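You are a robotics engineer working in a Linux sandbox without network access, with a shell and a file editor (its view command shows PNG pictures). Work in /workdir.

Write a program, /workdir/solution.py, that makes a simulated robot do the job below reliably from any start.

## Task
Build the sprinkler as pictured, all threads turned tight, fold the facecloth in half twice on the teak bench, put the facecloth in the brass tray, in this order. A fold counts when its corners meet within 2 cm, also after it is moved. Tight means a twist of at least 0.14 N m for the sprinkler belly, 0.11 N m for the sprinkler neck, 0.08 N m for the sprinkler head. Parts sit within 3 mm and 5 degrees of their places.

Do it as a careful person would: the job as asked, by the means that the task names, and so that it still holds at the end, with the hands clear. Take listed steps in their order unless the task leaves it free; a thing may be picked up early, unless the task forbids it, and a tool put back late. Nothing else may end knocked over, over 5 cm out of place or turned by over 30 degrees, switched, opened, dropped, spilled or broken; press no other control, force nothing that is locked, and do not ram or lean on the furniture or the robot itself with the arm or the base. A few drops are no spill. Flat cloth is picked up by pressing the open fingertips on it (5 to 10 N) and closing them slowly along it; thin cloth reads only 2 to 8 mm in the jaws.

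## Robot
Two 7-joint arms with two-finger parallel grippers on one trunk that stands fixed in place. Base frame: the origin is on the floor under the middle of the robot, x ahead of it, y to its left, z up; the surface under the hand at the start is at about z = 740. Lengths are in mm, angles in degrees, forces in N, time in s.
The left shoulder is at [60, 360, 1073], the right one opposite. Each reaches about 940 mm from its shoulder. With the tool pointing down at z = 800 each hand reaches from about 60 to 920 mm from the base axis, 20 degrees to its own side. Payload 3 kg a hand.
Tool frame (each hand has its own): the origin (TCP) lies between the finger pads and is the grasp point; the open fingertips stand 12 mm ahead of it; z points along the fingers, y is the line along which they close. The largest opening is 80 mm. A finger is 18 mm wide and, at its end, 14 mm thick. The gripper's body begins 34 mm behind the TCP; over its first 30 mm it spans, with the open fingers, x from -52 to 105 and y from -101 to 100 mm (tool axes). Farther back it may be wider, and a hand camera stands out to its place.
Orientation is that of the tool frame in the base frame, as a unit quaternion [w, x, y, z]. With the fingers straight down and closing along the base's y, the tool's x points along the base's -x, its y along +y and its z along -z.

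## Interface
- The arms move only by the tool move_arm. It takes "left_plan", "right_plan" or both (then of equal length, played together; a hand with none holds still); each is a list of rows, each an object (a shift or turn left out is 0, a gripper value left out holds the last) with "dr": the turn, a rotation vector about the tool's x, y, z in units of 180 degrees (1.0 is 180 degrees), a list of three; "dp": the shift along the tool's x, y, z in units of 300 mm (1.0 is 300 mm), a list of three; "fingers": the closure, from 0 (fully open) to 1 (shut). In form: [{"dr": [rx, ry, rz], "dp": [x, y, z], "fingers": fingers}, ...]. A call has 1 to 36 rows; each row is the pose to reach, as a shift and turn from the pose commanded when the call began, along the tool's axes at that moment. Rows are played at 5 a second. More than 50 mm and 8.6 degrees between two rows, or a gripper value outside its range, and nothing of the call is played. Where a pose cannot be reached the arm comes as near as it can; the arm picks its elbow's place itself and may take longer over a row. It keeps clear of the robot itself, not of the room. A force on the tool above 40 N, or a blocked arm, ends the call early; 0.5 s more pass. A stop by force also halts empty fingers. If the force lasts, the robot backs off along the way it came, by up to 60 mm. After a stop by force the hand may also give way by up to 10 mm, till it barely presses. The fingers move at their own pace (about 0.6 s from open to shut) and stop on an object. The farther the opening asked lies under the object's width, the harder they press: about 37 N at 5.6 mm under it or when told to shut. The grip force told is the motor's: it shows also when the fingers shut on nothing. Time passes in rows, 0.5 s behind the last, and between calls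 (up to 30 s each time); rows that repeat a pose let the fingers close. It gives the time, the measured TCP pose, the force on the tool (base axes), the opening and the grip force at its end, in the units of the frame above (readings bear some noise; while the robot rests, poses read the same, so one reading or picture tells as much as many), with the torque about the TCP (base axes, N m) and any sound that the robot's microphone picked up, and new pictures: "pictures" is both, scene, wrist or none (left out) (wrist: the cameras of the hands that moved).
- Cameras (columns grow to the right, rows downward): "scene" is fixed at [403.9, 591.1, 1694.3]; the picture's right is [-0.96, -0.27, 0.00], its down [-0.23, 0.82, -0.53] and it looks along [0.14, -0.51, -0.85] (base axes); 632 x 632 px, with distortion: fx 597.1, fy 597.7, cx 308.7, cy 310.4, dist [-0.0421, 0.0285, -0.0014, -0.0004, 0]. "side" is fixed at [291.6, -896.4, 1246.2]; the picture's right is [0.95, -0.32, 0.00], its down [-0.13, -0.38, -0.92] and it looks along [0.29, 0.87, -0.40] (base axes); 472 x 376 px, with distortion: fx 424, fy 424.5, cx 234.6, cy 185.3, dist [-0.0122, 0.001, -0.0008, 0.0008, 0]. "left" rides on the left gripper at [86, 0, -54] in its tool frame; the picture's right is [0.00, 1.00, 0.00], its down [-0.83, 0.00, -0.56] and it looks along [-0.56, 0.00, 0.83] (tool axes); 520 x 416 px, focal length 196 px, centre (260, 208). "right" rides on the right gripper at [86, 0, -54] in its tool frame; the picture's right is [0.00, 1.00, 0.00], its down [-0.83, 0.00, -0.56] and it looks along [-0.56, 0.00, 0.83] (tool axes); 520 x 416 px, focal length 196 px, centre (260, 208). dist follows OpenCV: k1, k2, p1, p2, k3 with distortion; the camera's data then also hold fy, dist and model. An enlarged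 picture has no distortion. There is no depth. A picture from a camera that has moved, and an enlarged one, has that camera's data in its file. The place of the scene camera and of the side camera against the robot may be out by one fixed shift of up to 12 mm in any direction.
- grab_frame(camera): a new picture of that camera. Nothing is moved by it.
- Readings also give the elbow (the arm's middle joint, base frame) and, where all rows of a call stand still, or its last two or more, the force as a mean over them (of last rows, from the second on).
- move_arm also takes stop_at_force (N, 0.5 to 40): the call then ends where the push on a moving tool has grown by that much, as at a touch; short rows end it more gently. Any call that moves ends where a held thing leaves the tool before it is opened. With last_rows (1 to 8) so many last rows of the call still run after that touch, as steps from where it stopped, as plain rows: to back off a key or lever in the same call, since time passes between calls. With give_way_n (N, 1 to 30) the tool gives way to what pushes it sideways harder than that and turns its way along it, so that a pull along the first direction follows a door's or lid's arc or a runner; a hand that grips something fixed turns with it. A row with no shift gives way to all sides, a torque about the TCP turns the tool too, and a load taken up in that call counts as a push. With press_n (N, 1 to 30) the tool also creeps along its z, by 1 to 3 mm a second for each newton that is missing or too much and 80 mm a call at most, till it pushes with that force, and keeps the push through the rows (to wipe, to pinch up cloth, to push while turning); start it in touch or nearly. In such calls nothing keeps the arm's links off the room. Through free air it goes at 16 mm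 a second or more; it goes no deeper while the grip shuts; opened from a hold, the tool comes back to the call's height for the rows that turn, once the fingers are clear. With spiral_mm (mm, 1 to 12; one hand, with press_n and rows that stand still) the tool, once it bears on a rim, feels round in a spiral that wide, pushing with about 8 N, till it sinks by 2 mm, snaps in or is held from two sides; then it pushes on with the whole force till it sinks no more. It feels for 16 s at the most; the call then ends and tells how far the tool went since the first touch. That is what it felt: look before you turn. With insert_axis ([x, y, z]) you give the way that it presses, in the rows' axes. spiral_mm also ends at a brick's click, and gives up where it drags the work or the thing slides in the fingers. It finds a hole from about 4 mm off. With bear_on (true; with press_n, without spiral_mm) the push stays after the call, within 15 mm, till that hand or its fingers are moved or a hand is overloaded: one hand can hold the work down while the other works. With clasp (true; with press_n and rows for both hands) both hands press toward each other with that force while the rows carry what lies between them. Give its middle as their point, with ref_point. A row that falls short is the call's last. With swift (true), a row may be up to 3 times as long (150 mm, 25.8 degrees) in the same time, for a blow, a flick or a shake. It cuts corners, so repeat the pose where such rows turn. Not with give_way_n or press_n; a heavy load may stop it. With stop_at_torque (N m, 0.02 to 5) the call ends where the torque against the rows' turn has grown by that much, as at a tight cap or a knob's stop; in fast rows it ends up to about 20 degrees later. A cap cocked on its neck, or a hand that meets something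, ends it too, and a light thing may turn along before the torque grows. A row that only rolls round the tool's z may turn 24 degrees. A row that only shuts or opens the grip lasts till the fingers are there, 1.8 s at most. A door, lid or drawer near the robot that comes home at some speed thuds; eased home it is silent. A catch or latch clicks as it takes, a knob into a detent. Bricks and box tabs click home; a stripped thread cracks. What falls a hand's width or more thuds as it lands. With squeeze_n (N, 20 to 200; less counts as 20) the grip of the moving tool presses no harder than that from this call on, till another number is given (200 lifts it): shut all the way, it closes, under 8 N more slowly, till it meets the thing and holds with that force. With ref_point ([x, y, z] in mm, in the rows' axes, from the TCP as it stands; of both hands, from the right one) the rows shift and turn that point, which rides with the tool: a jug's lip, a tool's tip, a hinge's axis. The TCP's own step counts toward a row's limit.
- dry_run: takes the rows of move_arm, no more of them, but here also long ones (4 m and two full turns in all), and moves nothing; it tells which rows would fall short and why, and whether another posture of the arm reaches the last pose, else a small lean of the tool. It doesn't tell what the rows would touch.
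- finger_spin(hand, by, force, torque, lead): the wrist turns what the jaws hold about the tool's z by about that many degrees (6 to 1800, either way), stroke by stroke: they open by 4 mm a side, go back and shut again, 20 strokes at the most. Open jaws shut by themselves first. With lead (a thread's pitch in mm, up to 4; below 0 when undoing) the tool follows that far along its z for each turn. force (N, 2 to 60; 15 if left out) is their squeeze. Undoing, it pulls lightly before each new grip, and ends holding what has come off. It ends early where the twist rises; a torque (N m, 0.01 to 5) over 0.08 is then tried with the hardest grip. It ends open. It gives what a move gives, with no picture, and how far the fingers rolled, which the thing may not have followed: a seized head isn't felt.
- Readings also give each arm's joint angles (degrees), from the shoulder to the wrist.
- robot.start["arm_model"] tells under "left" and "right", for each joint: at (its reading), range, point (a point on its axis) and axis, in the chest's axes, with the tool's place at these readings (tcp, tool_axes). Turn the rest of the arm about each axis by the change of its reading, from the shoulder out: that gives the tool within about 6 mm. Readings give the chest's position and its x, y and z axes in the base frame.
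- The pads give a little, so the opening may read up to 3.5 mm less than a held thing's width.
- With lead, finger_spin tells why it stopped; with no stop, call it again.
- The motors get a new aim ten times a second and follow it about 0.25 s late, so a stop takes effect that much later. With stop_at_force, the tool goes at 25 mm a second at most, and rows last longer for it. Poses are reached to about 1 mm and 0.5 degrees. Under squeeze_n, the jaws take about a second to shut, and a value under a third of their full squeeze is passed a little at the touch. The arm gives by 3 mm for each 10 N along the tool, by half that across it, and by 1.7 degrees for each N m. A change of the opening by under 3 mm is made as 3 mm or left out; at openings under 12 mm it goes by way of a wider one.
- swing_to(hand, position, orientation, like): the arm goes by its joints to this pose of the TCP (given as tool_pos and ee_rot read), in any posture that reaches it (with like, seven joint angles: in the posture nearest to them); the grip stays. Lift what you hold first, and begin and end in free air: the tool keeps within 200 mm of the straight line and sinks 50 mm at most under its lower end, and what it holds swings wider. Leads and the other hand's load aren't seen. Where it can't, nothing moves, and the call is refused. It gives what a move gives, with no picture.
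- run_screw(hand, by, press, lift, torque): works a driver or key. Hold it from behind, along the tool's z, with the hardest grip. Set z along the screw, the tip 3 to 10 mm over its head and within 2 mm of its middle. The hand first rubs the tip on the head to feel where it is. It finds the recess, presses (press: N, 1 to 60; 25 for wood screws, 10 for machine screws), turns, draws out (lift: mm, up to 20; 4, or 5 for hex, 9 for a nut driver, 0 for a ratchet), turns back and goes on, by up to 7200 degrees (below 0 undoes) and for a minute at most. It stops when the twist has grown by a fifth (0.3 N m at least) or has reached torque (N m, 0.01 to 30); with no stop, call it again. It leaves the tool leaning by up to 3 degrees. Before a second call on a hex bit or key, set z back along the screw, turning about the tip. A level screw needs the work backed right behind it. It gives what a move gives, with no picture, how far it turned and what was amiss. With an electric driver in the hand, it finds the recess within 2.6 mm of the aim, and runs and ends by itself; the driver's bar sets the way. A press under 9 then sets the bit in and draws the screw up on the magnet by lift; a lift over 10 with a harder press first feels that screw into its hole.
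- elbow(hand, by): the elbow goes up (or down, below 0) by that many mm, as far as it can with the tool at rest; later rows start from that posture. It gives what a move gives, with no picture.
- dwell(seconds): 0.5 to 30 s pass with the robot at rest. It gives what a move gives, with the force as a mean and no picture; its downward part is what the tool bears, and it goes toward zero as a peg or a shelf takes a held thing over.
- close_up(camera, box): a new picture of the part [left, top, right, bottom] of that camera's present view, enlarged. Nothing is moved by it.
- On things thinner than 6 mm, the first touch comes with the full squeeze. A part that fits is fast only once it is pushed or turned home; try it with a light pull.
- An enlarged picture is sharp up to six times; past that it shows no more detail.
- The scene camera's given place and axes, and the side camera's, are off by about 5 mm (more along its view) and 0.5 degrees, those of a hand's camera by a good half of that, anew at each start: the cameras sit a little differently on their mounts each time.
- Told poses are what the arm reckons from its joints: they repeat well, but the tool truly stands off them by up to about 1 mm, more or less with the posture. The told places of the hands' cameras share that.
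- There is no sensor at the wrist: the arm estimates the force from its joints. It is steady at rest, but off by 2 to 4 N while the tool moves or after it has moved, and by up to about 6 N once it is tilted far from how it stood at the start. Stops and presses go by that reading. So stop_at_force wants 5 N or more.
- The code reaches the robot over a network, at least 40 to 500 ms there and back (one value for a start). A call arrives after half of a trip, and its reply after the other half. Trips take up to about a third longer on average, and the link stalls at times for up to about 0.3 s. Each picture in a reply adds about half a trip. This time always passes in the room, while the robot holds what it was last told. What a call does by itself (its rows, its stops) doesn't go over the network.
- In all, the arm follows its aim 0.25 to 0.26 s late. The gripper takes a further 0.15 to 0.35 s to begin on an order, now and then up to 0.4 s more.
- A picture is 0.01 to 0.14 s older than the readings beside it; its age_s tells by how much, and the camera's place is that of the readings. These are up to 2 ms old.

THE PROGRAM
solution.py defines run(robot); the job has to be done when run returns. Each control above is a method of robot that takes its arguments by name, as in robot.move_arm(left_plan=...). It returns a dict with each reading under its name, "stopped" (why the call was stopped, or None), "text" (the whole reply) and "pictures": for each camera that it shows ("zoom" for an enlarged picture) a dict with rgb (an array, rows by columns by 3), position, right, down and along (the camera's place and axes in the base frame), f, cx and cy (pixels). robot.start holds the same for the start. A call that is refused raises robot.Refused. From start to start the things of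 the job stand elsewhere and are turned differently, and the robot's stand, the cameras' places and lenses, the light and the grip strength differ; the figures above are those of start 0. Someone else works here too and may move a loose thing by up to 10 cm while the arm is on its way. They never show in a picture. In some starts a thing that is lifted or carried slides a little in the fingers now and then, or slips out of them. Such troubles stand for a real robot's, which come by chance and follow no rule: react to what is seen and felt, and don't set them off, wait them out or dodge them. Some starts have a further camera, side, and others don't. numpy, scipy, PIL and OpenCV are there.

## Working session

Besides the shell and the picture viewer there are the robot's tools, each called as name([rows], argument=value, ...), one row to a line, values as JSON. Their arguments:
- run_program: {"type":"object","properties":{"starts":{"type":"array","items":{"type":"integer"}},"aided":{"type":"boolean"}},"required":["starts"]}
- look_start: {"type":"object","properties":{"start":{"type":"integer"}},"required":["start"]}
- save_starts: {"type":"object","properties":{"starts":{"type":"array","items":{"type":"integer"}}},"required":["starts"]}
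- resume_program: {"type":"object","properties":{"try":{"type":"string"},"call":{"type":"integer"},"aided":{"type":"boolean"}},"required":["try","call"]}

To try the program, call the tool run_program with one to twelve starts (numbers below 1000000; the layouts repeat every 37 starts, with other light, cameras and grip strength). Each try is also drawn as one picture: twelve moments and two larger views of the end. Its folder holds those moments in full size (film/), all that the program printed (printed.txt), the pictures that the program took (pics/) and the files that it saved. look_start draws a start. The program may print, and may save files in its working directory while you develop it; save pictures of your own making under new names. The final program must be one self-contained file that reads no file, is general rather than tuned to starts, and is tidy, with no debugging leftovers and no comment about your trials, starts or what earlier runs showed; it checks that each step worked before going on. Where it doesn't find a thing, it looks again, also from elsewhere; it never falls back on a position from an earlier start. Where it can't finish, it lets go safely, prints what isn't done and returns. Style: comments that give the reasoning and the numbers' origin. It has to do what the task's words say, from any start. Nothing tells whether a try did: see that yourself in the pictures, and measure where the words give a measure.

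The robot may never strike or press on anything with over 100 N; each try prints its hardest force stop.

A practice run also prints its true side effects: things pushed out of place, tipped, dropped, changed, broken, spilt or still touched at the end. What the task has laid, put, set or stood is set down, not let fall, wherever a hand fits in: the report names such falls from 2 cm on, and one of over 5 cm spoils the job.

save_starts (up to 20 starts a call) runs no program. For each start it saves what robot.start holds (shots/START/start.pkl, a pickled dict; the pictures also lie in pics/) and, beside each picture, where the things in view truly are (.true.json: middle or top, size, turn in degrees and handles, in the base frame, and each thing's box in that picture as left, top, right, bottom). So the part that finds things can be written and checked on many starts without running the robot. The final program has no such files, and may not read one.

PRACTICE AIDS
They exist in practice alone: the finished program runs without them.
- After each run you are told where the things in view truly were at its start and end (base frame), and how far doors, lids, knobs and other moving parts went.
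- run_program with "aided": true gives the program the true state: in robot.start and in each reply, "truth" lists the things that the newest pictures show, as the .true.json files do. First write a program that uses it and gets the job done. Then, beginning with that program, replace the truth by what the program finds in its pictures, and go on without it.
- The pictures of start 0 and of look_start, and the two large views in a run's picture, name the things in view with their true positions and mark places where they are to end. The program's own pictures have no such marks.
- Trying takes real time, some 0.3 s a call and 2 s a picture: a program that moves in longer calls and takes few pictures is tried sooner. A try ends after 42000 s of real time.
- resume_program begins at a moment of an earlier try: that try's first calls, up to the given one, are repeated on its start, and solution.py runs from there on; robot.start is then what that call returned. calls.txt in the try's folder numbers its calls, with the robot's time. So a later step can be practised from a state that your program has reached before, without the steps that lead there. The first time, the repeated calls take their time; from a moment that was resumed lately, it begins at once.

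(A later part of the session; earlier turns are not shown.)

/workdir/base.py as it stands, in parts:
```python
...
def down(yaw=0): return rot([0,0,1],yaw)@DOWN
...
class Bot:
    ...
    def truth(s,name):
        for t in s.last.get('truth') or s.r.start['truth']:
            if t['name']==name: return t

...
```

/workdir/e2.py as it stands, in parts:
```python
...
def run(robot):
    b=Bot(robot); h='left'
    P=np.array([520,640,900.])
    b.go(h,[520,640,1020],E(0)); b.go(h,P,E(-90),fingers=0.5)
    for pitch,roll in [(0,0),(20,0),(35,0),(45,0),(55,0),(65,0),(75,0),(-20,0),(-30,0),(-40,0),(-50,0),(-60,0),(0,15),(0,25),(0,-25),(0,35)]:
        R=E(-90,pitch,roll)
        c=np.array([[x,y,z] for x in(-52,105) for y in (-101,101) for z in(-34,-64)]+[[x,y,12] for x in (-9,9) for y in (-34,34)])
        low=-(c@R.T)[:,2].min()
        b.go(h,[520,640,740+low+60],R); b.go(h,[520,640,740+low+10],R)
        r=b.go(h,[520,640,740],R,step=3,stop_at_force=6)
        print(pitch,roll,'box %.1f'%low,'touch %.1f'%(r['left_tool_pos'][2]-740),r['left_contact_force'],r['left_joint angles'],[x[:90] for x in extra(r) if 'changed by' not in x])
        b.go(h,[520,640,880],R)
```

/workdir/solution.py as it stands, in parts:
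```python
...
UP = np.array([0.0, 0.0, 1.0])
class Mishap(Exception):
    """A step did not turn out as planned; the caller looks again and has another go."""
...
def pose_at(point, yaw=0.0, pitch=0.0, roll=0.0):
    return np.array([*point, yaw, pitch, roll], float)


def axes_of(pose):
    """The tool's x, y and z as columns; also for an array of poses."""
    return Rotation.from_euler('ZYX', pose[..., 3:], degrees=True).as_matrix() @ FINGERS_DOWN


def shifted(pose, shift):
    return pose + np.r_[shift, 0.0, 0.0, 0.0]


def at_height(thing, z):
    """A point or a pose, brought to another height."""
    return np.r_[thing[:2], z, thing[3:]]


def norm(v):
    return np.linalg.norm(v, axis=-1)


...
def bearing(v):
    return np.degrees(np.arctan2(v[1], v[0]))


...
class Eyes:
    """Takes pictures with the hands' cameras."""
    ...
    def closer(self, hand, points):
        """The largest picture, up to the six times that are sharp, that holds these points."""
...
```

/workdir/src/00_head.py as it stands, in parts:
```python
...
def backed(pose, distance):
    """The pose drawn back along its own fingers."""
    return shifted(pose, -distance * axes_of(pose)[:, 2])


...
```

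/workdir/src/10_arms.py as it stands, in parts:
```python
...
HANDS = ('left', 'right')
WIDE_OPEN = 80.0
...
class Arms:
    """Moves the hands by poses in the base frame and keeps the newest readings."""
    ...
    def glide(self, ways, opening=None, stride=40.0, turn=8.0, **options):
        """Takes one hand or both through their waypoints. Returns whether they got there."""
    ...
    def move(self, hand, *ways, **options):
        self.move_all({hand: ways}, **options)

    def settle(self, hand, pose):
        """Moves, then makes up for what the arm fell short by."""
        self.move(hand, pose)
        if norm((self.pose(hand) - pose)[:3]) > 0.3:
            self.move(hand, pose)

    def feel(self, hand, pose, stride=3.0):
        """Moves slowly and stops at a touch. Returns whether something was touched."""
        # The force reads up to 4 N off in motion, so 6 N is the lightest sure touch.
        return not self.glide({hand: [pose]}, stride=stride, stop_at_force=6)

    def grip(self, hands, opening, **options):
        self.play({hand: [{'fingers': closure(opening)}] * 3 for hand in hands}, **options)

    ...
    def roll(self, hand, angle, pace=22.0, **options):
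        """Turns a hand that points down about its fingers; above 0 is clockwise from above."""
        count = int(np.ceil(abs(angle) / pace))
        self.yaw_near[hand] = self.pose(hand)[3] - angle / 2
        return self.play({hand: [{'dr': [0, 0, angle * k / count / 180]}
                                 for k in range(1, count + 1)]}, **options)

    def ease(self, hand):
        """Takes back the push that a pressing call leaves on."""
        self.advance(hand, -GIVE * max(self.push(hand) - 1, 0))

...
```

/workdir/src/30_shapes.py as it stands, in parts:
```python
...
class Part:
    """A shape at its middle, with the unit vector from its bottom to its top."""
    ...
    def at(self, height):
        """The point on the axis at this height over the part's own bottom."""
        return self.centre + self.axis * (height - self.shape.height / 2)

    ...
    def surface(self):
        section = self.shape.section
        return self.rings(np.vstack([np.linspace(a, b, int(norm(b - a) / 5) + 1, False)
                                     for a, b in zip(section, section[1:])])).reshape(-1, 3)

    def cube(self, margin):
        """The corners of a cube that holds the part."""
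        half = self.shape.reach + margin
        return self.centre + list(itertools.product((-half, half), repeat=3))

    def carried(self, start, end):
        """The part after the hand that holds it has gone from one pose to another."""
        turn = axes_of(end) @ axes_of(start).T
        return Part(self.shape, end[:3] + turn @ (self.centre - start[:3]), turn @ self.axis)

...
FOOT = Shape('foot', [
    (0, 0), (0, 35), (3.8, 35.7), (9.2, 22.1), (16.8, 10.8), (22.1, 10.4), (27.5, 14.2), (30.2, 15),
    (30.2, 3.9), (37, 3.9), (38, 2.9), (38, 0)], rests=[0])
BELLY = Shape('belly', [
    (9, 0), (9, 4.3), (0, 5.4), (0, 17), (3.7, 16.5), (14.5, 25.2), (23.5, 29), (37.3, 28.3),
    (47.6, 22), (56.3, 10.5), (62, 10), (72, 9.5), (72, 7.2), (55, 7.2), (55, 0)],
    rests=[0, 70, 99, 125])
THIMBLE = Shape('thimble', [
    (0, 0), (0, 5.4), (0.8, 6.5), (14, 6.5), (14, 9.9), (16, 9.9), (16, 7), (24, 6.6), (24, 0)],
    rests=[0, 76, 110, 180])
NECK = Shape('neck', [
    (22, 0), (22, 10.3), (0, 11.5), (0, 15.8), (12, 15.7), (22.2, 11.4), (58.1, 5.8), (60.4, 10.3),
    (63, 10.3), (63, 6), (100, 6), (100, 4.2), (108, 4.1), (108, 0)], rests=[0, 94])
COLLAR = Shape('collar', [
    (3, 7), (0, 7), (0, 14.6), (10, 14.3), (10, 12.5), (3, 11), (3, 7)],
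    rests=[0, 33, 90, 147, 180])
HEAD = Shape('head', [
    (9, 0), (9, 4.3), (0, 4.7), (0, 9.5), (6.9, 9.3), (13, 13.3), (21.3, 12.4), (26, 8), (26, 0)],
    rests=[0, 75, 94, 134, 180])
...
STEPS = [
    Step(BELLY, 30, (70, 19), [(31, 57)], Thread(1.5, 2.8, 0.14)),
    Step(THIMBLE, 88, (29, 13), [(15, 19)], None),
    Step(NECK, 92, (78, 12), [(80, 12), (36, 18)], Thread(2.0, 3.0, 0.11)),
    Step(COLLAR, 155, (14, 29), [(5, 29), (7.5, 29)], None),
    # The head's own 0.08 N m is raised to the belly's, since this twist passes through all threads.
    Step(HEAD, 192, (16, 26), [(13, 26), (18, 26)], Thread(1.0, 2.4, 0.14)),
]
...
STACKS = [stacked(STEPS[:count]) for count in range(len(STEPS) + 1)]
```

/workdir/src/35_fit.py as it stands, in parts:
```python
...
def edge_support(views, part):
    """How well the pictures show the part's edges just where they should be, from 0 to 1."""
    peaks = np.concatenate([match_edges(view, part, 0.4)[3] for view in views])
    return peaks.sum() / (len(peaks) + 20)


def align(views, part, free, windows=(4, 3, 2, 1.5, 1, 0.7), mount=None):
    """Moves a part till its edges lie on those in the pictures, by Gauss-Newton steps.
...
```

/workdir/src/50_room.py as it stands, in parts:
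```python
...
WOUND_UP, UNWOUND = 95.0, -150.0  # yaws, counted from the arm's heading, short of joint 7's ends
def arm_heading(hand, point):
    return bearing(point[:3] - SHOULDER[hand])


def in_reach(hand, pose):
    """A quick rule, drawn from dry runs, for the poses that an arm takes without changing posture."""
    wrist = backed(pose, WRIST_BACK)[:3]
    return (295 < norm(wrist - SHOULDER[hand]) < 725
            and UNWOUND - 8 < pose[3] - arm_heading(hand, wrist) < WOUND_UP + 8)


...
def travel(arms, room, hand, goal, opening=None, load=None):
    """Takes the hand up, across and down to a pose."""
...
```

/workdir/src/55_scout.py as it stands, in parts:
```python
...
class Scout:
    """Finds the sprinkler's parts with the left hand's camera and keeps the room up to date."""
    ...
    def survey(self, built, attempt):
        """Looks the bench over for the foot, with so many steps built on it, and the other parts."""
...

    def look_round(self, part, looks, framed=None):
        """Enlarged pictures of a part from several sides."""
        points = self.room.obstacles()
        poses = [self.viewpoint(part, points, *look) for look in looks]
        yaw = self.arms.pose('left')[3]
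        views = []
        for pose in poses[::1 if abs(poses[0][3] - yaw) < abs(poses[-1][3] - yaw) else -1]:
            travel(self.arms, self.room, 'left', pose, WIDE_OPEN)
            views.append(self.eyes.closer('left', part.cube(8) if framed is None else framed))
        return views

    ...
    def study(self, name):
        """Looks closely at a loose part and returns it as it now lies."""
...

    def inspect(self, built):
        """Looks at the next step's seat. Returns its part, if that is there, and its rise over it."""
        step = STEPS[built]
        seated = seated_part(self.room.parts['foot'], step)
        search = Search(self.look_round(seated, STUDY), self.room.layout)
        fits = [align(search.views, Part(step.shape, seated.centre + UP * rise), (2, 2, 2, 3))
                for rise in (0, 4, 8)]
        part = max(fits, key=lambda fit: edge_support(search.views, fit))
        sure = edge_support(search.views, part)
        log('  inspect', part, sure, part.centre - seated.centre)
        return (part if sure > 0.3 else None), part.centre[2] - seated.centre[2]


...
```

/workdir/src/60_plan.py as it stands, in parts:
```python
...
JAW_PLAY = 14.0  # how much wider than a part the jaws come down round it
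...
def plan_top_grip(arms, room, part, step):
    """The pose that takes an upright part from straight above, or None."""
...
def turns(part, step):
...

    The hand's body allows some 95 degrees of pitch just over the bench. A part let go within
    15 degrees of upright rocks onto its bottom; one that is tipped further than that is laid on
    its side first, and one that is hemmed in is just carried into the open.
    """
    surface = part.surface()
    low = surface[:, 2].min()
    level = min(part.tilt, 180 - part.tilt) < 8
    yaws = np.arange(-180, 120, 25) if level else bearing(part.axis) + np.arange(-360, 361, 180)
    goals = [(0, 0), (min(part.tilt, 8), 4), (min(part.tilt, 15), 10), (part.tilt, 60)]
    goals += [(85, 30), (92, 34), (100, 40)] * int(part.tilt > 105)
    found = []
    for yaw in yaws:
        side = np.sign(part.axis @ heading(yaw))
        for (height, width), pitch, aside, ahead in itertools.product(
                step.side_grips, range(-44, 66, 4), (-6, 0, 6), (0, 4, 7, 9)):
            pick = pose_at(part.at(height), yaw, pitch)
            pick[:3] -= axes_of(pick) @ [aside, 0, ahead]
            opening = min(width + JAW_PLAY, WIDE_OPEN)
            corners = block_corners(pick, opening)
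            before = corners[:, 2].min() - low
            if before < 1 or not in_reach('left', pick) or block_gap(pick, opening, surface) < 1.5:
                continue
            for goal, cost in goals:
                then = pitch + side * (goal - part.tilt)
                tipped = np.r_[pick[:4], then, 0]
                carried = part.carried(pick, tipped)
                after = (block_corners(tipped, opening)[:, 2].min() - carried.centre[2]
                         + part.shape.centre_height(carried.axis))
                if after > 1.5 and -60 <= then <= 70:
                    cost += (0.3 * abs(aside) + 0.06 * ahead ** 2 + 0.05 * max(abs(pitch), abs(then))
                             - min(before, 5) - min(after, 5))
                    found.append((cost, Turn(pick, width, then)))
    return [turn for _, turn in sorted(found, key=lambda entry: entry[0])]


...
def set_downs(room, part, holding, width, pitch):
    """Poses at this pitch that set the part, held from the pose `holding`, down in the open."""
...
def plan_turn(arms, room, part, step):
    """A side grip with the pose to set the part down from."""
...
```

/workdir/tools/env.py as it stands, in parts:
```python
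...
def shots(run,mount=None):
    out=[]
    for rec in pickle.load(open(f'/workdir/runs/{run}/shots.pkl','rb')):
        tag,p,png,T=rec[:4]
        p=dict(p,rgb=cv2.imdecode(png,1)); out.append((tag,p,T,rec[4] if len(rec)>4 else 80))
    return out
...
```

```bash
cd /workdir; python3 - <<'E'
s=open('src/30_shapes.py').read()
s=s.replace("(14, 29), [(6, 29)]","(14, 29), [(5, 29), (7.5, 29)]").replace("(16, 26), [(15, 26)]","(16, 26), [(13, 26), (18, 26)]")
open('src/30_shapes.py','w').write(s)
s=open('src/60_plan.py').read()
s=s.replace("range(-45, 66, 5), (-5, 0, 5), (0, 4, 8)):","range(-44, 66, 4), (-6, 0, 6), (0, 4, 7, 9)):")
s=s.replace("cost += (0.4 * (abs(aside) + ahead) +","cost += (0.3 * abs(aside) + 0.06 * ahead ** 2 +")
s=s.replace("goals += [(85, 30), (95, 35)]","goals += [(85, 30), (92, 34), (100, 40)]")
s=s.replace("np.arange(-180, 120, 20) if level","np.arange(-180, 120, 25) if level")
open('src/60_plan.py','w').write(s)
s=open('src/50_room.py').read()
s=s.replace("return (300 < norm","return (295 < norm")
open('src/50_room.py','w').write(s)
E
python3 tools/plantest.py 0 | tail -n +9 | grep -E "FAIL|LOOP|180|134|75|76"
cat > src/65_build.py <<'E'


# ---------------------------------------------------------------- building the sprinkler
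STROKE = WOUND_UP - UNWOUND - 5
# The foot is loose on the board. A light push keeps it still while a thread runs in; under the
# firm one it bears about 0.25 N m before it slips round, so no thread is ever overloaded.
LIGHT_PUSH, FIRM_PUSH = 7, 21


class Builder:
    """Builds the sprinkler on its foot with the left hand."""

    def __init__(self, arms, eyes):
        self.arms, self.eyes = arms, eyes
        self.scout = Scout(arms, eyes)
        self.built = 0  # steps that are done
        self.started = False  # whether the next step's part has been let go on its seat
        self.held = None  # the part in the hand, and the hand's pose when it was taken

    @property
    def room(self):
        return self.scout.room

    def build(self):
        """Returns whether the sprinkler is complete."""
        for attempt in range(14):
            try:
                self.free_the_hand()
                self.scout.survey(self.built + self.started, attempt)
                while self.built < len(STEPS):
                    self.add(STEPS[self.built])
                return True
            except Mishap as mishap:
                print(f'Sprinkler: {mishap}.')
        return False

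    def add(self, step):
        name = step.shape.name
        if not self.started:
            part, pose = self.ready(step)
            self.take(part, pose, step.top_grip[1])
            self.insert(step)
        else:
            self.take_from_seat(step)
        if step.thread:
            self.screw(step)
        self.let_go(step.top_grip[1])
        part, rise = self.scout.inspect(self.built)
        if part is None:
            self.started = False
            raise Mishap(f'the {name} is not on its seat')
        if abs(rise) > 2.5 or part.tilt > 4:
            raise Mishap(f'the {name} is not home')
        self.built, self.started = self.built + 1, False

    def ready(self, step):
        """Gets a part to stand upright where it can be taken from above. Returns it and that grip."""
        for _ in range(6):
            part = self.scout.study(step.shape.name)
            pose = plan_top_grip(self.arms, self.room, part, step) if part.tilt < 6 else None
            if pose is not None:
                return part, pose
            turn, place = plan_turn(self.arms, self.room, part, step)
            log('  turn', turn, place)
            self.take(part, turn.pick, turn.width)
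            self.set_down(place, turn.width)
        raise Mishap(f'the {step.shape.name} would not stand up')

    def take(self, part, pose, width):
        """Grips a part, if it is still where it was seen."""
        arms, name = self.arms, part.shape.name
        depth = ((pose[:3] - part.surface()) @ axes_of(pose)[:, 2]).max()
        hover = backed(pose, max(depth + 25, 45))
        travel(arms, self.room, 'left', shifted(hover, UP * 30), WIDE_OPEN)
        view = self.eyes.closer('left', part.cube(3))
        again = align([view], part, (1, 1, 0.5, 1), windows=(1.5, 1, 0.7))
        log('  check', name, again.centre - part.centre, edge_support([view], again))
        if edge_support([view], again) < 0.3 or norm(again.centre - part.centre) > 2.5:
            raise Mishap(f'the {name} has moved')
        arms.grip(['left'], width + JAW_PLAY)
        if arms.feel('left', hover, pose) and norm((arms.pose('left') - pose)[:3]) > 2.5:
            raise Mishap(f'the hand touched something on its way to the {name}')
        arms.grip(['left'], 0)
        self.held = (part, arms.pose('left'))
        log('  took', name, arms.width('left'), (arms.pose('left') - pose))
        self.check_hold(width)

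    def check_hold(self, width):
        # A thin part gripped at a flange or a step may go over onto the narrower piece.
        if not width - 7 < self.arms.width('left') < width + 5:
            name, self.held = self.held[0].shape.name, None if self.arms.width('left') < 4 else self.held
            raise Mishap(f'the {name} is not properly in the hand')

    def load(self):
        part, pose = self.held
        return part.carried(pose, self.arms.pose('left'))

    def set_down(self, place, width):
        travel(self.arms, self.room, 'left', shifted(place, UP * 20), load=self.load())
        self.check_hold(width)
        self.arms.feel('left', shifted(place, -UP * 3))
        log('  set down', self.arms.pose('left') - place, self.arms.width('left'))
        self.arms.move('left', shifted(self.arms.pose('left'), UP * 1.0))
        part = self.load()
        self.room.parts[part.shape.name] = part
        self.let_go(width)

    def let_go(self, width):
        """Opens the jaws just enough, and draws them back off the part."""
        self.arms.grip(['left'], width + JAW_PLAY)
        self.held = None
        pose = self.arms.pose('left')
        self.arms.move('left', backed(pose, 15), backed(pose, 55), stride=15)

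    def free_the_hand(self):
        """After a mishap: sets down what is still held, and rises."""
        arms = self.arms
        if self.held and not self.started and arms.width('left') > 4:
            pose, width = arms.pose('left'), arms.width('left')
            place = next(set_downs(self.room, self.load(), pose, width, pose[4]), None)
            if place is None:
                raise Mishap('there was no room to set the part down')
            self.set_down(place, width)
        elif arms.pose('left')[2] < 1040:
            arms.ease('left')
            self.let_go(min(arms.width('left'), WIDE_OPEN - JAW_PLAY))

    def insert(self, step):
        """Carries the held part over the stack and lowers it onto its seat."""
        arms, room, name = self.arms, self.room, step.shape.name
        height, width = step.top_grip
        stack = room.parts['foot']
        over = stack.at(stack.shape.height + height + 22)
        views = []
        for yaw in arm_heading('left', over) + np.array([WOUND_UP - 180, WOUND_UP]):
            travel(arms, room, 'left', pose_at(over, yaw), load=self.load()) if not views else \
                arms.move('left', pose_at(over, yaw))
            views.append(self.eyes.closer('left', np.vstack([stack.rings().reshape(-1, 3)]) + [[[8, 8, 0]], [[-8, -8, 0]]]))
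        self.check_hold(width)
        stack = room.parts['foot'] = self.scout.locate_stack(views)
        view = self.eyes.closer('left', self.load().cube(3))
        held = align([view], self.load(), (0.5, 0.5, 3, 2), windows=(4, 3, 2, 1.5, 1, 0.7))
        offset = held.at(0) - arms.pose('left')[:3]
        log('  in hand', offset + UP * height, held.tilt, edge_support([view], held))
        if held.tilt > 4 or norm(offset[:2]) > 3:
            raise Mishap(f'the {name} has slipped askew in the hand')
        rise = step.thread.pitch * step.thread.turns if step.thread else 0.0
        seat = pose_at(stack.at(step.seat + rise) - offset * [0, 0, 1], yaw)
        arms.settle('left', at_height(seat, over[2] - 12))
        arms.feel('left', shifted(seat, -UP * 4), stride=2)
        short = arms.pose('left')[2] - seat[2]
        log('  inserted', name, arms.pose('left') - seat, arms.reply['left_contact_force'])
        if short > 2.5:
            arms.move('left', pose_at(over, yaw))
            raise Mishap(f'the {name} did not go in')
        arms.ease('left')
        self.started = True
        del room.parts[name]
        room.parts['foot'] = Part(STACKS[self.built + 1], stack.at(STACKS[self.built + 1].height / 2))

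    def take_from_seat(self, step):
        """Grips a part again that was left on its seat, and presses it down."""
        part, _ = self.scout.inspect(self.built)
        if part is None:
            self.started = False
            raise Mishap(f'the {step.shape.name} is not on its seat')
        height, width = step.top_grip
        self.take(part, pose_at(part.at(height), arm_heading('left', part.centre) + WOUND_UP), width)

    def twist(self, push):
        """Turns on in short steps and returns the mean torque, whose error changes with each move."""
        readings = []
        for _ in range(6):
            self.arms.roll('left', 15, press_n=push)
            readings.append(self.arms.reply['left_ft_torque'][2])
        log('    twist', readings, self.arms.pose('left')[2])
        return np.mean(readings)

    def screw(self, step):
        """Turns the held part in, stroke by stroke, till it bears the twist that the task asks for."""
        arms, thread, width = self.arms, step.thread, step.top_grip[1]
        start = arms.pose('left')
        arms.roll('left', STROKE - 90, press_n=LIGHT_PUSH)
        idle = self.twist(LIGHT_PUSH) if self.held else None
        for stroke in range(1, 12):
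            turns = min(stroke * STROKE / 360, thread.turns)
            arms.ease('left')
            arms.grip(['left'], width + 10)
            arms.roll('left', arms.pose('left')[3] - start[3])
            arms.move('left', shifted(start, -UP * turns * thread.pitch))
            arms.grip(['left'], 0)
            self.check_hold(width)
            if turns < thread.turns:
                arms.roll('left', STROKE, press_n=LIGHT_PUSH)
                log('    stroke', arms.pose('left') - start, arms.width('left'), arms.reply['left_ft_torque'][2])
                continue
            arms.roll('left', STROKE - 180, press_n=LIGHT_PUSH)
            arms.roll('left', 90, press_n=FIRM_PUSH)
            twist = self.twist(FIRM_PUSH) - idle
            log('    tight', twist, arms.pose('left') - start)
            if twist > thread.twist + 0.02:
                arms.ease('left')
                return
        raise Mishap(f'the {step.shape.name} did not come tight')
E
python3 - <<'E'
s=open('/workdir/src/10_arms.py').read()
s=s.replace("def feel(self, hand, pose, stride=3.0):","def feel(self, hand, *ways, stride=5.0):").replace("self.glide({hand: [pose]}, stride=stride, stop_at_force=6)","self.glide({hand: ways}, stride=stride, stop_at_force=6)")
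open('/workdir/src/10_arms.py','w').write(s)
s=open('/workdir/src/55_scout.py').read()
s=s.replace('''    def inspect(self''','''    def locate_stack(self, views):
        """The foot with all on it, as these pictures show it."""
        before = self.room.parts['foot']
        stack = align(views, Part(before.shape, at_height(before.centre, BOARD_TOP + before.shape.height / 2)),
                      (3, 3, 0.5, 0), windows=(6, 4, 3, 2, 1.5, 1, 0.7))
        log('  stack', stack, stack.centre - before.centre, [edge_support([v], stack) for v in views])
        if min(edge_support([view], stack) for view in views) < 0.3:
            raise Mishap('the foot was not where it had been')
        return stack

    def inspect(self''')
open('/workdir/src/55_scout.py','w').write(s)
s=open('/workdir/src/65_build.py').read()
s=s.replace("np.vstack([stack.rings().reshape(-1, 3)]) + [[[8, 8, 0]], [[-8, -8, 0]]]","stack.frame_points(8)")
open('/workdir/src/65_build.py','w').write(s)
s=open('/workdir/src/30_shapes.py').read()
a=s.index("    def cube("); b=s.index("    def carried")
s=s[:a]+'''    def envelope(self, margin):
        """Points all round the part, a margin away from it."""
        rings = self.rings(count=8).reshape(-1, 1, 3)
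        return (rings + margin * np.vstack([np.eye(3), -np.eye(3)])).reshape(-1, 3)

'''+s[b:]
open('/workdir/src/30_shapes.py','w').write(s)
import re
for f in('55_scout','65_build'):
    s=open(f'/workdir/src/{f}.py').read()
    s=s.replace('frame_points(8)','envelope(10)').replace('.cube(8) if framed is None else framed','.envelope(18)').replace(', framed=None','').replace('.cube(3)','.envelope(8)')
    open(f'/workdir/src/{f}.py','w').write(s)
E
cat > dev.py <<'E'


# ---- dev hooks
import builtins, pickle, time
SPY=None
def fmt(a):
    if isinstance(a,Part):
        t=SPY.truth.get(a.shape.name) if SPY else None
        e=' err%s/%d'%(fmt(a.at(SH0[a.shape.name].height/2)-t['centre']),t['tilt']) if t else ''
        return '%s%s t%.0f az%.0f%s'%(a.shape.name,fmt(a.centre.round()),a.tilt,bearing(a.axis),e)
    if isinstance(a,(np.ndarray,list,tuple)): return '['+' '.join(fmt(x) for x in a)+']'
    if isinstance(a,(float,np.floating)): return ('%.2f'%a if abs(a)<1 else '%.1f'%a).rstrip('0').rstrip('.')
    return str(a)
SH0={s.name:s for s in (FOOT,BELLY,THIMBLE,NECK,COLLAR,HEAD)}
def log(*a):
    with open('log.txt','a') as f: builtins.print('%4.0f'%(SPY.t if SPY else 0),'#%d'%(SPY.n if SPY else 0),*map(fmt,a),file=f)
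def print(*a):
    log('PRINT',*a); builtins.print(*a)
def extra(r):
    std=('time_s','left_','right_','chest','left joints','right joints','stops so far','head pan')
    return [l[:200] for l in r['text'].split('\n') if not l.startswith(std)]
class Spy:
    def __init__(s,robot):
        global SPY; SPY=s
        s.robot=robot; s.start=robot.start; s.Refused=robot.Refused; s.truth={}; s.shots=[]; s.tag=''; s.t=0; s.n=0; s.w=80; s.note(robot.start)
    def note(s,r):
        s.t=r.get('time_s') or s.t; s.w={h:r.get(h+'_grip_width') for h in HANDS} if r.get('left_grip_width') is not None else s.w
        for t in r.get('truth') or []: s.truth[t['name'].split()[-1] if t['name']!='towel tray' else 'towel']=t
    def __getattr__(s,name):
        f=getattr(s.robot,name)
        def call(**kw):
            r=f(**kw); s.note(r); s.n+=1
            if name in('grab_frame','close_up'):
                for p in r['pictures'].values():
                    s.shots.append((s.n,{k:v for k,v in p.items() if k!='rgb'},dict(s.truth),s.w.get(kw['camera'],80)))
            elif name!='dry_run':
                e=[x for x in extra(r) if 'changed by as much' not in x and x.strip()]
                if e: log('   !',e)
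            return r
        return call
    def dump(s): pickle.dump(s.shots,open('shots.pkl','wb'))
def guarded(f):
    def run(robot):
        R=Spy(robot)
        try: f(R)
        except Exception:
            import traceback; log(traceback.format_exc())
        finally: R.dump()
    return run
E
cat > e4.py <<'E'
@guarded
def run(R):
    A=Arms(R); E=Eyes(A)
    p=A.pose('right'); A.move('right',at_height(p,max(p[2],1060)),pose_at([450,-450,1060]))
    B=Builder(A,E)
    B.scout.survey(0,0)
    for s in STEPS:
        try: B.scout.study(s.shape.name)
        except Mishap as e: log('MISHAP',e)
    pickle.dump({n:(p.centre,p.axis) for n,p in B.room.parts.items()},open('parts.pkl','wb'))
E
./mk.sh src/*.py dev.py e4.py; python3 -c "exec(open('solution.py').read())"; head -5 runs/020_start74/calls.txt
```

```text
1 belly99>(52,-39)8 thimble76>(-16,52)8 neck96>(0,0)96>(-28,66)0 3
4 belly99>(44,-40)15 neck96>(20,20)96>(-32,62)0 head134>(-4,45)85>(-20,59)15 4
8 belly99>(-24,67)8 thimble180>(12,12)180>(0,0)180>(0,0)180>(0,0)180 LOOP neck96>(48,-48)0 head180>(56,-32)92>(-20,59)15 8
9 belly99 FAIL neck96>(0,0)96>(-28,66)0 collar32>(24,-8)0 head2 3
11 belly99>(-36,63)0 thimble76 FAIL neck96>(-32,64)0 collar0>(4,4)0 head94>(20,20)94>(-32,54)8 3
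13 thimble76 FAIL neck96>(-32,64)0 head0>(-4,-4)0 3
14 belly99>(-32,67)0 thimble76 FAIL neck96>(-32,64)0 1
15 belly99>(44,-40)15 thimble0>(-8,-8)0 neck96>(0,0)96>(-24,70)0 collar0>(8,8)0 head75 FAIL 4
16 belly99>(-36,63)0 neck91>(0,0)91>(-24,70)0 head180>(56,-32)92>(-20,59)15 5
23 belly99>(-32,59)8 thimble76 FAIL neck96>(0,0)96>(-24,70)0 head180>(48,-32)100>(48,-31)15 5
28 belly99>(60,-39)0 neck96>(-32,64)0 head180>(-28,52)100>(-24,55)15 5
34 belly99>(-28,63)8 neck96>(0,0)96>(-24,70)0 collar46>(44,-2)0 head75>(28,-32)15 4
35 belly99>(-36,63)0 thimble76 FAIL neck96>(-20,68)8 collar27>(-28,-1)0 head180>(56,-32)92>(-24,55)15 5
1 1.2 s move_arm
2 1.4 s grab_frame
3 3.0 s move_arm
4 3.2 s grab_frame
5 3.4 s close_up
```

run_program(starts=[119,120,122,124,125,126,134,146,113,129], aided=true)

```text
start 119: the program ran to its end; ended at 32 s after 31 calls; force stops 0; side effects: none; picture: runs/022_start119/film.png
truly, at the start (base frame, mm): sprinkler foot middle [486.0, 247.0, 769.0], turned 90.0 degrees; sieve thimble middle [304.0, 350.0, 752.0], turned -159.0 degrees; petal collar middle [567.0, 356.0, 755.0], turned -159.0 degrees; sprinkler belly middle [572.0, 251.0, 776.0], turned 172.0 degrees; sprinkler neck middle [457.0, 167.0, 761.0], turned -38.0 degrees; sprinkler head middle [296.0, 164.0, 753.0], turned 156.0 degrees; facecloth middle [590.0, -379.0, 761.0], its own corners [[573.0, -278.0, 772.0], [662.0, -291.0, 743.0], [643.0, -340.0, 749.0], [469.0, -396.0, 749.0]], 27% lying open; teak bench top [683.0, 128.0, 740.0], turned -90.0 degrees; towel tray top [524.0, -41.0, 744.0], turned -94.0 degrees; sprinkler board middle [492.0, 269.0, 745.0], turned -88.0 degrees; brass tray middle [524.0, -41.0, 749.0], turned -94.0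 degrees; sprinkler leaflet middle [815.0, 180.0, 873.0], turned -83.0 degrees
truly, at the end (base frame, mm): sprinkler foot middle [486.0, 247.0, 769.0], turned 90.0 degrees; sieve thimble middle [304.0, 350.0, 752.0], turned -159.0 degrees; petal collar middle [567.0, 356.0, 755.0], turned -159.0 degrees; sprinkler belly middle [572.0, 251.0, 776.0], turned 172.0 degrees; sprinkler neck middle [457.0, 167.0, 761.0], turned -38.0 degrees; sprinkler head middle [296.0, 164.0, 753.0], turned 156.0 degrees; facecloth middle [590.0, -379.0, 761.0], its own corners [[573.0, -278.0, 772.0], [662.0, -291.0, 743.0], [643.0, -340.0, 749.0], [469.0, -396.0, 749.0]], 27% lying open; teak bench top [683.0, 128.0, 740.0], turned -90.0 degrees; towel tray top [524.0, -41.0, 744.0], turned -94.0 degrees; sprinkler board middle [492.0, 269.0, 745.0], turned -88.0 degrees; sprinkler leaflet middle [815.0, 180.0, 873.0], turned -83.0 degrees; brass tray middle [524.0, -41.0, 749.0], turned -94.0 degrees

start 120: the program ran to its end; ended at 89 s after 59 calls; force stops 0; side effects: none; picture: runs/022_start120/film.png
truly, at the start (base frame, mm): sprinkler foot middle [577.0, 184.0, 769.0], turned -15.0 degrees; sieve thimble middle [527.0, 280.0, 762.0], turned -18.0 degrees; petal collar middle [434.0, 223.0, 752.0], turned 155.0 degrees; sprinkler belly middle [697.0, 212.0, 776.0], turned -81.0 degrees; sprinkler neck middle [696.0, 153.0, 761.0], turned -38.0 degrees; sprinkler head middle [427.0, 300.0, 753.0], turned -108.0 degrees; facecloth middle [730.0, -378.0, 760.0], its own corners [[729.0, -265.0, 765.0], [814.0, -304.0, 743.0], [790.0, -354.0, 748.0], [615.0, -367.0, 748.0]], 28% lying open; teak bench top [783.0, 78.0, 740.0], turned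 -90.0 degrees; towel tray top [619.0, -30.0, 744.0], turned -90.0 degrees; sprinkler board middle [588.0, 207.0, 745.0], turned -90.0 degrees; brass tray middle [619.0, -30.0, 749.0], turned -90.0 degrees; sprinkler leaflet middle [941.0, 63.0, 873.0], turned -105.0 degrees
truly, at the end (base frame, mm): sprinkler foot middle [577.0, 184.0, 769.0], turned -15.0 degrees; sieve thimble middle [527.0, 280.0, 762.0], turned -18.0 degrees; petal collar middle [434.0, 223.0, 752.0], turned 155.0 degrees; sprinkler belly middle [697.0, 212.0, 776.0], turned -81.0 degrees; sprinkler neck middle [696.0, 153.0, 761.0], turned -38.0 degrees; sprinkler head middle [427.0, 300.0, 753.0], turned -108.0 degrees; facecloth middle [730.0, -378.0, 760.0], its own corners [[729.0, -265.0, 765.0], [814.0, -304.0, 743.0], [790.0, -354.0, 748.0], [615.0, -367.0, 748.0]], 28% lying open; teak bench top [783.0, 78.0, 740.0], turned -90.0 degrees; towel tray top [619.0, -30.0, 744.0], turned -90.0 degrees; sprinkler board middle [588.0, 207.0, 745.0], turned -90.0 degrees; brass tray middle [619.0, -30.0, 749.0], turned -90.0 degrees

start 122: the program ran to its end; ended at 41 s after 31 calls; force stops 0; side effects: none; picture: runs/022_start122/film.png
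truly, at the start (base frame, mm): sprinkler foot middle [416.0, 247.0, 769.0], turned 89.0 degrees; sieve thimble middle [276.0, 377.0, 749.0], turned 77.0 degrees; petal collar middle [345.0, 300.0, 755.0], turned 78.0 degrees; sprinkler belly middle [560.0, 371.0, 776.0], turned 62.0 degrees; sprinkler neck middle [486.0, 349.0, 761.0], turned 48.0 degrees; sprinkler head middle [248.0, 256.0, 753.0], turned -29.0 degrees; facecloth middle [503.0, -326.0, 761.0], its own corners [[499.0, -218.0, 770.0], [587.0, -252.0, 743.0], [562.0, -296.0, 749.0], [380.0, -331.0, 747.0]], 26% lying open; teak bench top [633.0, 178.0, 740.0], turned -90.0 degrees; towel tray top [452.0, -3.0, 744.0], turned -86.0 degrees; sprinkler leaflet middle [791.0, 184.0, 873.0], turned -91.0 degrees; brass tray middle [452.0, -3.0, 749.0], turned -86.0 degrees; sprinkler board middle [438.0, 307.0, 745.0], turned -90.0 degrees
truly, at the end (base frame, mm): sprinkler foot middle [416.0, 247.0, 769.0], turned 89.0 degrees; sieve thimble middle [276.0, 377.0, 749.0], turned 77.0 degrees; petal collar middle [345.0, 300.0, 755.0], turned 78.0 degrees; sprinkler belly middle [560.0, 371.0, 776.0], turned 62.0 degrees; sprinkler neck middle [486.0, 349.0, 761.0], turned 48.0 degrees; sprinkler head middle [248.0, 256.0, 753.0], turned -29.0 degrees; facecloth middle [503.0, -326.0, 761.0], its own corners [[499.0, -218.0, 770.0], [587.0, -252.0, 743.0], [562.0, -296.0, 749.0], [380.0, -331.0, 747.0]], 26% lying open; teak bench top [633.0, 178.0, 740.0], turned -90.0 degrees; towel tray top [452.0, -3.0, 744.0], turned -86.0 degrees; sprinkler board middle [438.0, 307.0, 745.0], turned -90.0 degrees; brass tray middle [452.0, -3.0, 749.0], turned -86.0 degrees; sprinkler leaflet middle [791.0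, 184.0, 873.0], turned -91.0 degrees

start 124: the program ran to its end; ended at 40 s after 32 calls; force stops 0; side effects: none; picture: runs/022_start124/film.png
truly, at the start (base frame, mm): sprinkler foot middle [533.0, 267.0, 769.0], turned 115.0 degrees; sieve thimble middle [520.0, 433.0, 749.0], turned 151.0 degrees; petal collar middle [415.0, 264.0, 755.0], turned 97.0 degrees; sprinkler belly middle [582.0, 364.0, 786.0], turned -92.0 degrees; sprinkler neck middle [448.0, 344.0, 761.0], turned 107.0 degrees; sprinkler head middle [335.0, 294.0, 763.0], turned -123.0 degrees; facecloth middle [643.0, -323.0, 760.0], its own corners [[617.0, -225.0, 770.0], [701.0, -219.0, 743.0], [685.0, -282.0, 751.0], [527.0, -353.0, 748.0]], 29% lying open; teak bench top [683.0, 178.0, 740.0], turned -90.0 degrees; towel tray top [504.0, -3.0, 744.0], turned -99.0 degrees; sprinkler board middle [480.0, 312.0, 745.0], turned -92.0 degrees; sprinkler leaflet middle [816.0, 163.0, 873.0], turned -94.0 degrees; brass tray middle [504.0, -3.0, 749.0], turned -99.0 degrees
truly, at the end (base frame, mm): sprinkler foot middle [533.0, 267.0, 769.0], turned 115.0 degrees; sieve thimble middle [520.0, 433.0, 749.0], turned 151.0 degrees; petal collar middle [415.0, 264.0, 755.0], turned 97.0 degrees; sprinkler belly middle [582.0, 364.0, 786.0], turned -92.0 degrees; sprinkler neck middle [448.0, 344.0, 761.0], turned 107.0 degrees; sprinkler head middle [335.0, 294.0, 763.0], turned -123.0 degrees; facecloth middle [643.0, -323.0, 760.0], its own corners [[617.0, -225.0, 770.0], [701.0, -219.0, 743.0], [685.0, -282.0, 751.0], [527.0, -353.0, 748.0]], 29% lying open; teak bench top [683.0, 178.0, 740.0], turned -90.0 degrees; towel tray top [504.0, -3.0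, 744.0], turned -99.0 degrees; sprinkler board middle [480.0, 312.0, 745.0], turned -92.0 degrees; sprinkler leaflet middle [816.0, 163.0, 873.0], turned -94.0 degrees; brass tray middle [504.0, -3.0, 749.0], turned -99.0 degrees

start 125: the program ran to its end; ended at 33 s after 31 calls; force stops 0; side effects: none; picture: runs/022_start125/film.png
truly, at the start (base frame, mm): sprinkler foot middle [462.0, 251.0, 769.0], turned -90.0 degrees; sieve thimble middle [580.0, 442.0, 749.0], turned 4.0 degrees; petal collar middle [513.0, 415.0, 755.0], turned -90.0 degrees; sprinkler belly middle [563.0, 300.0, 776.0], turned -6.0 degrees; sprinkler neck middle [473.0, 328.0, 761.0], turned 127.0 degrees; sprinkler head middle [369.0, 316.0, 763.0], turned -176.0 degrees; facecloth middle [594.0, -295.0, 760.0], its own corners [[556.0, -202.0, 774.0], [646.0, -187.0, 743.0], [640.0, -252.0, 777.0], [477.0, -335.0, 747.0]], 30% lying open; teak bench top [633.0, 178.0, 740.0], turned -90.0 degrees; towel tray top [456.0, 7.0, 744.0], turned -91.0 degrees; sprinkler leaflet middle [762.0, 120.0, 873.0], turned -90.0 degrees; sprinkler board middle [441.0, 313.0, 745.0], turned -90.0 degrees; brass tray middle [456.0, 7.0, 749.0], turned -91.0 degrees
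truly, at the end (base frame, mm): sprinkler foot middle [462.0, 251.0, 769.0], turned -90.0 degrees; sieve thimble middle [580.0, 442.0, 749.0], turned 4.0 degrees; petal collar middle [513.0, 415.0, 755.0], turned -90.0 degrees; sprinkler belly middle [563.0, 300.0, 776.0], turned -6.0 degrees; sprinkler neck middle [473.0, 328.0, 761.0], turned 127.0 degrees; sprinkler head middle [369.0, 316.0, 763.0], turned -176.0 degrees; facecloth middle [594.0, -295.0, 760.0], its own corners [[556.0, -202.0, 774.0], [646.0, -187.0, 743.0], [640.0, -252.0, 777.0], [477.0, -335.0, 747.0]], 30% lying open; teak bench top [633.0, 178.0, 740.0], turned -90.0 degrees; towel tray top [456.0, 7.0, 744.0], turned -91.0 degrees; sprinkler board middle [441.0, 313.0, 745.0], turned -90.0 degrees; brass tray middle [456.0, 7.0, 749.0], turned -91.0 degrees; sprinkler leaflet middle [762.0, 120.0, 873.0], turned -90.0 degrees

start 126: the program ran to its end; ended at 39 s after 31 calls; force stops 0; side effects: none; picture: runs/022_start126/film.png
truly, at the start (base frame, mm): sprinkler foot middle [458.0, 245.0, 769.0], turned -90.0 degrees; sieve thimble middle [331.0, 338.0, 762.0], turned -111.0 degrees; petal collar middle [296.0, 260.0, 755.0], turned -155.0 degrees; sprinkler belly middle [523.0, 353.0, 776.0], turned -72.0 degrees; sprinkler neck middle [424.0, 340.0, 761.0], turned -31.0 degrees; sprinkler head middle [368.0, 438.0, 752.0], turned 132.0 degrees; facecloth middle [593.0, -316.0, 760.0], its own corners [[546.0, -213.0, 763.0], [635.0, -211.0, 743.0], [632.0, -261.0, 753.0], [490.0, -341.0, 743.0]], 28% lying open; teak bench top [633.0, 178.0, 740.0], turned -90.0 degrees; towel tray top [424.0, 50.0, 744.0], turned -93.0 degrees; sprinkler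 board middle [438.0, 307.0, 745.0], turned -90.0 degrees; sprinkler leaflet middle [736.0, 172.0, 873.0], turned -92.0 degrees; brass tray middle [424.0, 50.0, 749.0], turned -93.0 degrees
truly, at the end (base frame, mm): sprinkler foot middle [458.0, 245.0, 769.0], turned -90.0 degrees; sieve thimble middle [331.0, 338.0, 762.0], turned -111.0 degrees; petal collar middle [296.0, 260.0, 755.0], turned -155.0 degrees; sprinkler belly middle [523.0, 353.0, 776.0], turned -72.0 degrees; sprinkler neck middle [424.0, 340.0, 761.0], turned -31.0 degrees; sprinkler head middle [368.0, 438.0, 752.0], turned 132.0 degrees; facecloth middle [593.0, -316.0, 760.0], its own corners [[546.0, -213.0, 763.0], [635.0, -211.0, 743.0], [632.0, -261.0, 753.0], [490.0, -341.0, 743.0]], 28% lying open; teak bench top [633.0, 178.0, 740.0], turned -90.0 degrees; towel tray top [424.0, 50.0, 744.0], turned -93.0 degrees; sprinkler board middle [438.0, 307.0, 745.0], turned -90.0 degrees; brass tray middle [424.0, 50.0, 749.0], turned -93.0 degrees; sprinkler leaflet middle [736.0, 172.0, 873.0], turned -92.0 degrees

start 134: the program ran to its end; ended at 36 s after 31 calls; force stops 0; side effects: none; picture: runs/022_start134/film.png
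truly, at the start (base frame, mm): sprinkler foot middle [429.0, 280.0, 769.0], turned 86.0 degrees; sieve thimble middle [283.0, 267.0, 749.0], turned -78.0 degrees; petal collar middle [375.0, 349.0, 755.0], turned -92.0 degrees; sprinkler belly middle [530.0, 311.0, 776.0], turned -92.0 degrees; sprinkler neck middle [407.0, 398.0, 761.0], turned -53.0 degrees; sprinkler head middle [310.0, 507.0, 753.0], turned -9.0 degrees; facecloth middle [564.0, -273.0, 761.0], its own corners [[520.0, -177.0, 775.0], [616.0, -169.0, 743.0], [592.0, -229.0, 766.0], [452.0, -315.0, 747.0]], 29% lying open; teak bench top [633.0, 228.0, 740.0], turned -90.0 degrees; towel tray top [411.0, 95.0, 744.0], turned -89.0 degrees; sprinkler leaflet middle [757.0, 225.0, 873.0], turned -90.0 degrees; sprinkler board middle [445.0, 356.0, 745.0], turned -89.0 degrees; brass tray middle [411.0, 95.0, 749.0], turned -89.0 degrees
truly, at the end (base frame, mm): sprinkler foot middle [429.0, 280.0, 769.0], turned 86.0 degrees; sieve thimble middle [283.0, 267.0, 749.0], turned -78.0 degrees; petal collar middle [375.0, 349.0, 755.0], turned -92.0 degrees; sprinkler belly middle [530.0, 311.0, 776.0], turned -92.0 degrees; sprinkler neck middle [407.0, 398.0, 761.0], turned -53.0 degrees; sprinkler head middle [310.0, 507.0, 753.0], turned -9.0 degrees; facecloth middle [564.0, -273.0, 761.0], its own corners [[520.0, -177.0, 775.0], [616.0, -169.0, 743.0], [592.0, -229.0, 766.0], [452.0, -315.0, 747.0]], 29% lying open; teak bench top [633.0, 228.0, 740.0], turned -90.0 degrees; towel tray top [411.0, 95.0, 744.0], turned -89.0 degrees; sprinkler board middle [445.0, 356.0, 745.0], turned -89.0 degrees; brass tray middle [411.0, 95.0, 749.0], turned -89.0 degrees; sprinkler leaflet middle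 [757.0, 225.0, 873.0], turned -90.0 degrees

start 146: the program ran to its end; ended at 33 s after 31 calls; force stops 0; side effects: none; picture: runs/022_start146/film.png
truly, at the start (base frame, mm): sprinkler foot middle [517.0, 328.0, 769.0], turned 78.0 degrees; sieve thimble middle [376.0, 404.0, 749.0], turned -92.0 degrees; petal collar middle [401.0, 474.0, 751.0], turned 124.0 degrees; sprinkler belly middle [641.0, 440.0, 776.0], turned 64.0 degrees; sprinkler neck middle [656.0, 350.0, 761.0], turned 32.0 degrees; sprinkler head middle [542.0, 511.0, 753.0], turned -156.0 degrees; facecloth middle [706.0, -310.0, 762.0], its own corners [[689.0, -210.0, 770.0], [774.0, -217.0, 743.0], [768.0, -267.0, 745.0], [584.0, -333.0, 749.0]], 27% lying open; teak bench top [733.0, 228.0, 740.0], turned -90.0 degrees; towel tray top [529.0, 85.0, 744.0], turned -83.0 degrees; sprinkler board middle [538.0, 357.0, 745.0], turned -90.0 degrees; brass tray middle [529.0, 85.0, 749.0], turned -83.0 degrees; sprinkler leaflet middle [846.0, 201.0, 873.0], turned -85.0 degrees
truly, at the end (base frame, mm): sprinkler foot middle [517.0, 328.0, 769.0], turned 78.0 degrees; sieve thimble middle [376.0, 404.0, 749.0], turned -92.0 degrees; petal collar middle [401.0, 474.0, 751.0], turned 124.0 degrees; sprinkler belly middle [641.0, 440.0, 776.0], turned 64.0 degrees; sprinkler neck middle [656.0, 350.0, 761.0], turned 32.0 degrees; sprinkler head middle [542.0, 511.0, 753.0], turned -156.0 degrees; facecloth middle [706.0, -310.0, 762.0], its own corners [[689.0, -210.0, 770.0], [774.0, -217.0, 743.0], [768.0, -267.0, 745.0], [584.0, -333.0, 749.0]], 27% lying open; teak bench top [733.0, 228.0, 740.0], turned -90.0 degrees; towel tray top [529.0, 85.0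, 744.0], turned -83.0 degrees; sprinkler board middle [538.0, 357.0, 745.0], turned -90.0 degrees; brass tray middle [529.0, 85.0, 749.0], turned -83.0 degrees; sprinkler leaflet middle [846.0, 201.0, 873.0], turned -85.0 degrees

start 113: the program ran to its end; ended at 33 s after 33 calls; force stops 0; side effects: none; picture: runs/022_start113/film.png
truly, at the start (base frame, mm): sprinkler foot middle [518.0, 261.0, 769.0], turned 10.0 degrees; sieve thimble middle [394.0, 394.0, 762.0], turned 51.0 degrees; petal collar middle [397.0, 349.0, 755.0], turned -93.0 degrees; sprinkler belly middle [638.0, 362.0, 786.0], turned -90.0 degrees; sprinkler neck middle [660.0, 236.0, 761.0], turned -8.0 degrees; sprinkler head middle [472.0, 376.0, 763.0], turned -154.0 degrees; facecloth middle [686.0, -295.0, 759.0], its own corners [[633.0, -196.0, 760.0], [725.0, -187.0, 743.0], [728.0, -241.0, 753.0], [582.0, -333.0, 750.0]], 28% lying open; teak bench top [733.0, 178.0, 740.0], turned -90.0 degrees; towel tray top [535.0, 10.0, 744.0], turned -75.0 degrees; sprinkler board middle [538.0, 307.0, 745.0], turned -90.0 degrees; brass tray middle [535.0, 10.0, 749.0], turned -75.0 degrees; sprinkler leaflet middle [877.0, 190.0, 873.0], turned -76.0 degrees
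truly, at the end (base frame, mm): sprinkler foot middle [518.0, 261.0, 769.0], turned 10.0 degrees; sieve thimble middle [394.0, 394.0, 762.0], turned 51.0 degrees; petal collar middle [397.0, 349.0, 755.0], turned -93.0 degrees; sprinkler belly middle [638.0, 362.0, 786.0], turned -90.0 degrees; sprinkler neck middle [660.0, 236.0, 761.0], turned -8.0 degrees; sprinkler head middle [472.0, 376.0, 763.0], turned -154.0 degrees; facecloth middle [686.0, -295.0, 759.0], its own corners [[633.0, -196.0, 760.0], [725.0, -187.0, 743.0], [728.0, -241.0, 753.0], [582.0, -333.0, 750.0]], 28% lying open; teak bench top [733.0, 178.0, 740.0], turned -90.0 degrees; towel tray top [535.0, 10.0, 744.0], turned -75.0 degrees; sprinkler board middle [538.0, 307.0, 745.0], turned -90.0 degrees; brass tray middle [535.0, 10.0, 749.0], turned -75.0 degrees; sprinkler leaflet middle [877.0, 190.0, 873.0], turned -76.0 degrees

start 129: the program ran to its end; ended at 39 s after 31 calls; force stops 0; side effects: none; picture: runs/022_start129/film.png
truly, at the start (base frame, mm): sprinkler foot middle [482.0, 190.0, 769.0], turned 123.0 degrees; sieve thimble middle [424.0, 267.0, 762.0], turned 114.0 degrees; petal collar middle [335.0, 375.0, 750.0], turned -35.0 degrees; sprinkler belly middle [524.0, 314.0, 776.0], turned 144.0 degrees; sprinkler neck middle [598.0, 228.0, 761.0], turned -4.0 degrees; sprinkler head middle [387.0, 161.0, 763.0], turned -87.0 degrees; facecloth middle [585.0, -332.0, 761.0], its own corners [[581.0, -220.0, 763.0], [666.0, -256.0, 743.0], [646.0, -297.0, 749.0], [469.0, -328.0, 746.0]], 27% lying open; teak bench top [683.0, 128.0, 740.0], turned -90.0 degrees; towel tray top [477.0, -13.0, 744.0], turned -87.0 degrees; sprinkler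 leaflet middle [790.0, 68.0, 873.0], turned -89.0 degrees; sprinkler board middle [488.0, 257.0, 745.0], turned -90.0 degrees; brass tray middle [477.0, -13.0, 749.0], turned -87.0 degrees
truly, at the end (base frame, mm): sprinkler foot middle [482.0, 190.0, 769.0], turned 123.0 degrees; sieve thimble middle [424.0, 267.0, 762.0], turned 114.0 degrees; petal collar middle [335.0, 375.0, 750.0], turned -35.0 degrees; sprinkler belly middle [524.0, 314.0, 776.0], turned 144.0 degrees; sprinkler neck middle [598.0, 228.0, 761.0], turned -4.0 degrees; sprinkler head middle [387.0, 161.0, 763.0], turned -87.0 degrees; facecloth middle [585.0, -332.0, 761.0], its own corners [[581.0, -220.0, 763.0], [666.0, -256.0, 743.0], [646.0, -297.0, 749.0], [469.0, -328.0, 746.0]], 27% lying open; teak bench top [683.0, 128.0, 740.0], turned -90.0 degrees; towel tray top [477.0, -13.0, 744.0], turned -87.0 degrees; sprinkler board middle [488.0, 257.0, 745.0], turned -90.0 degrees; brass tray middle [477.0, -13.0, 749.0], turned -87.0 degrees; sprinkler leaflet middle [790.0, 68.0, 873.0], turned -89.0 degrees
```

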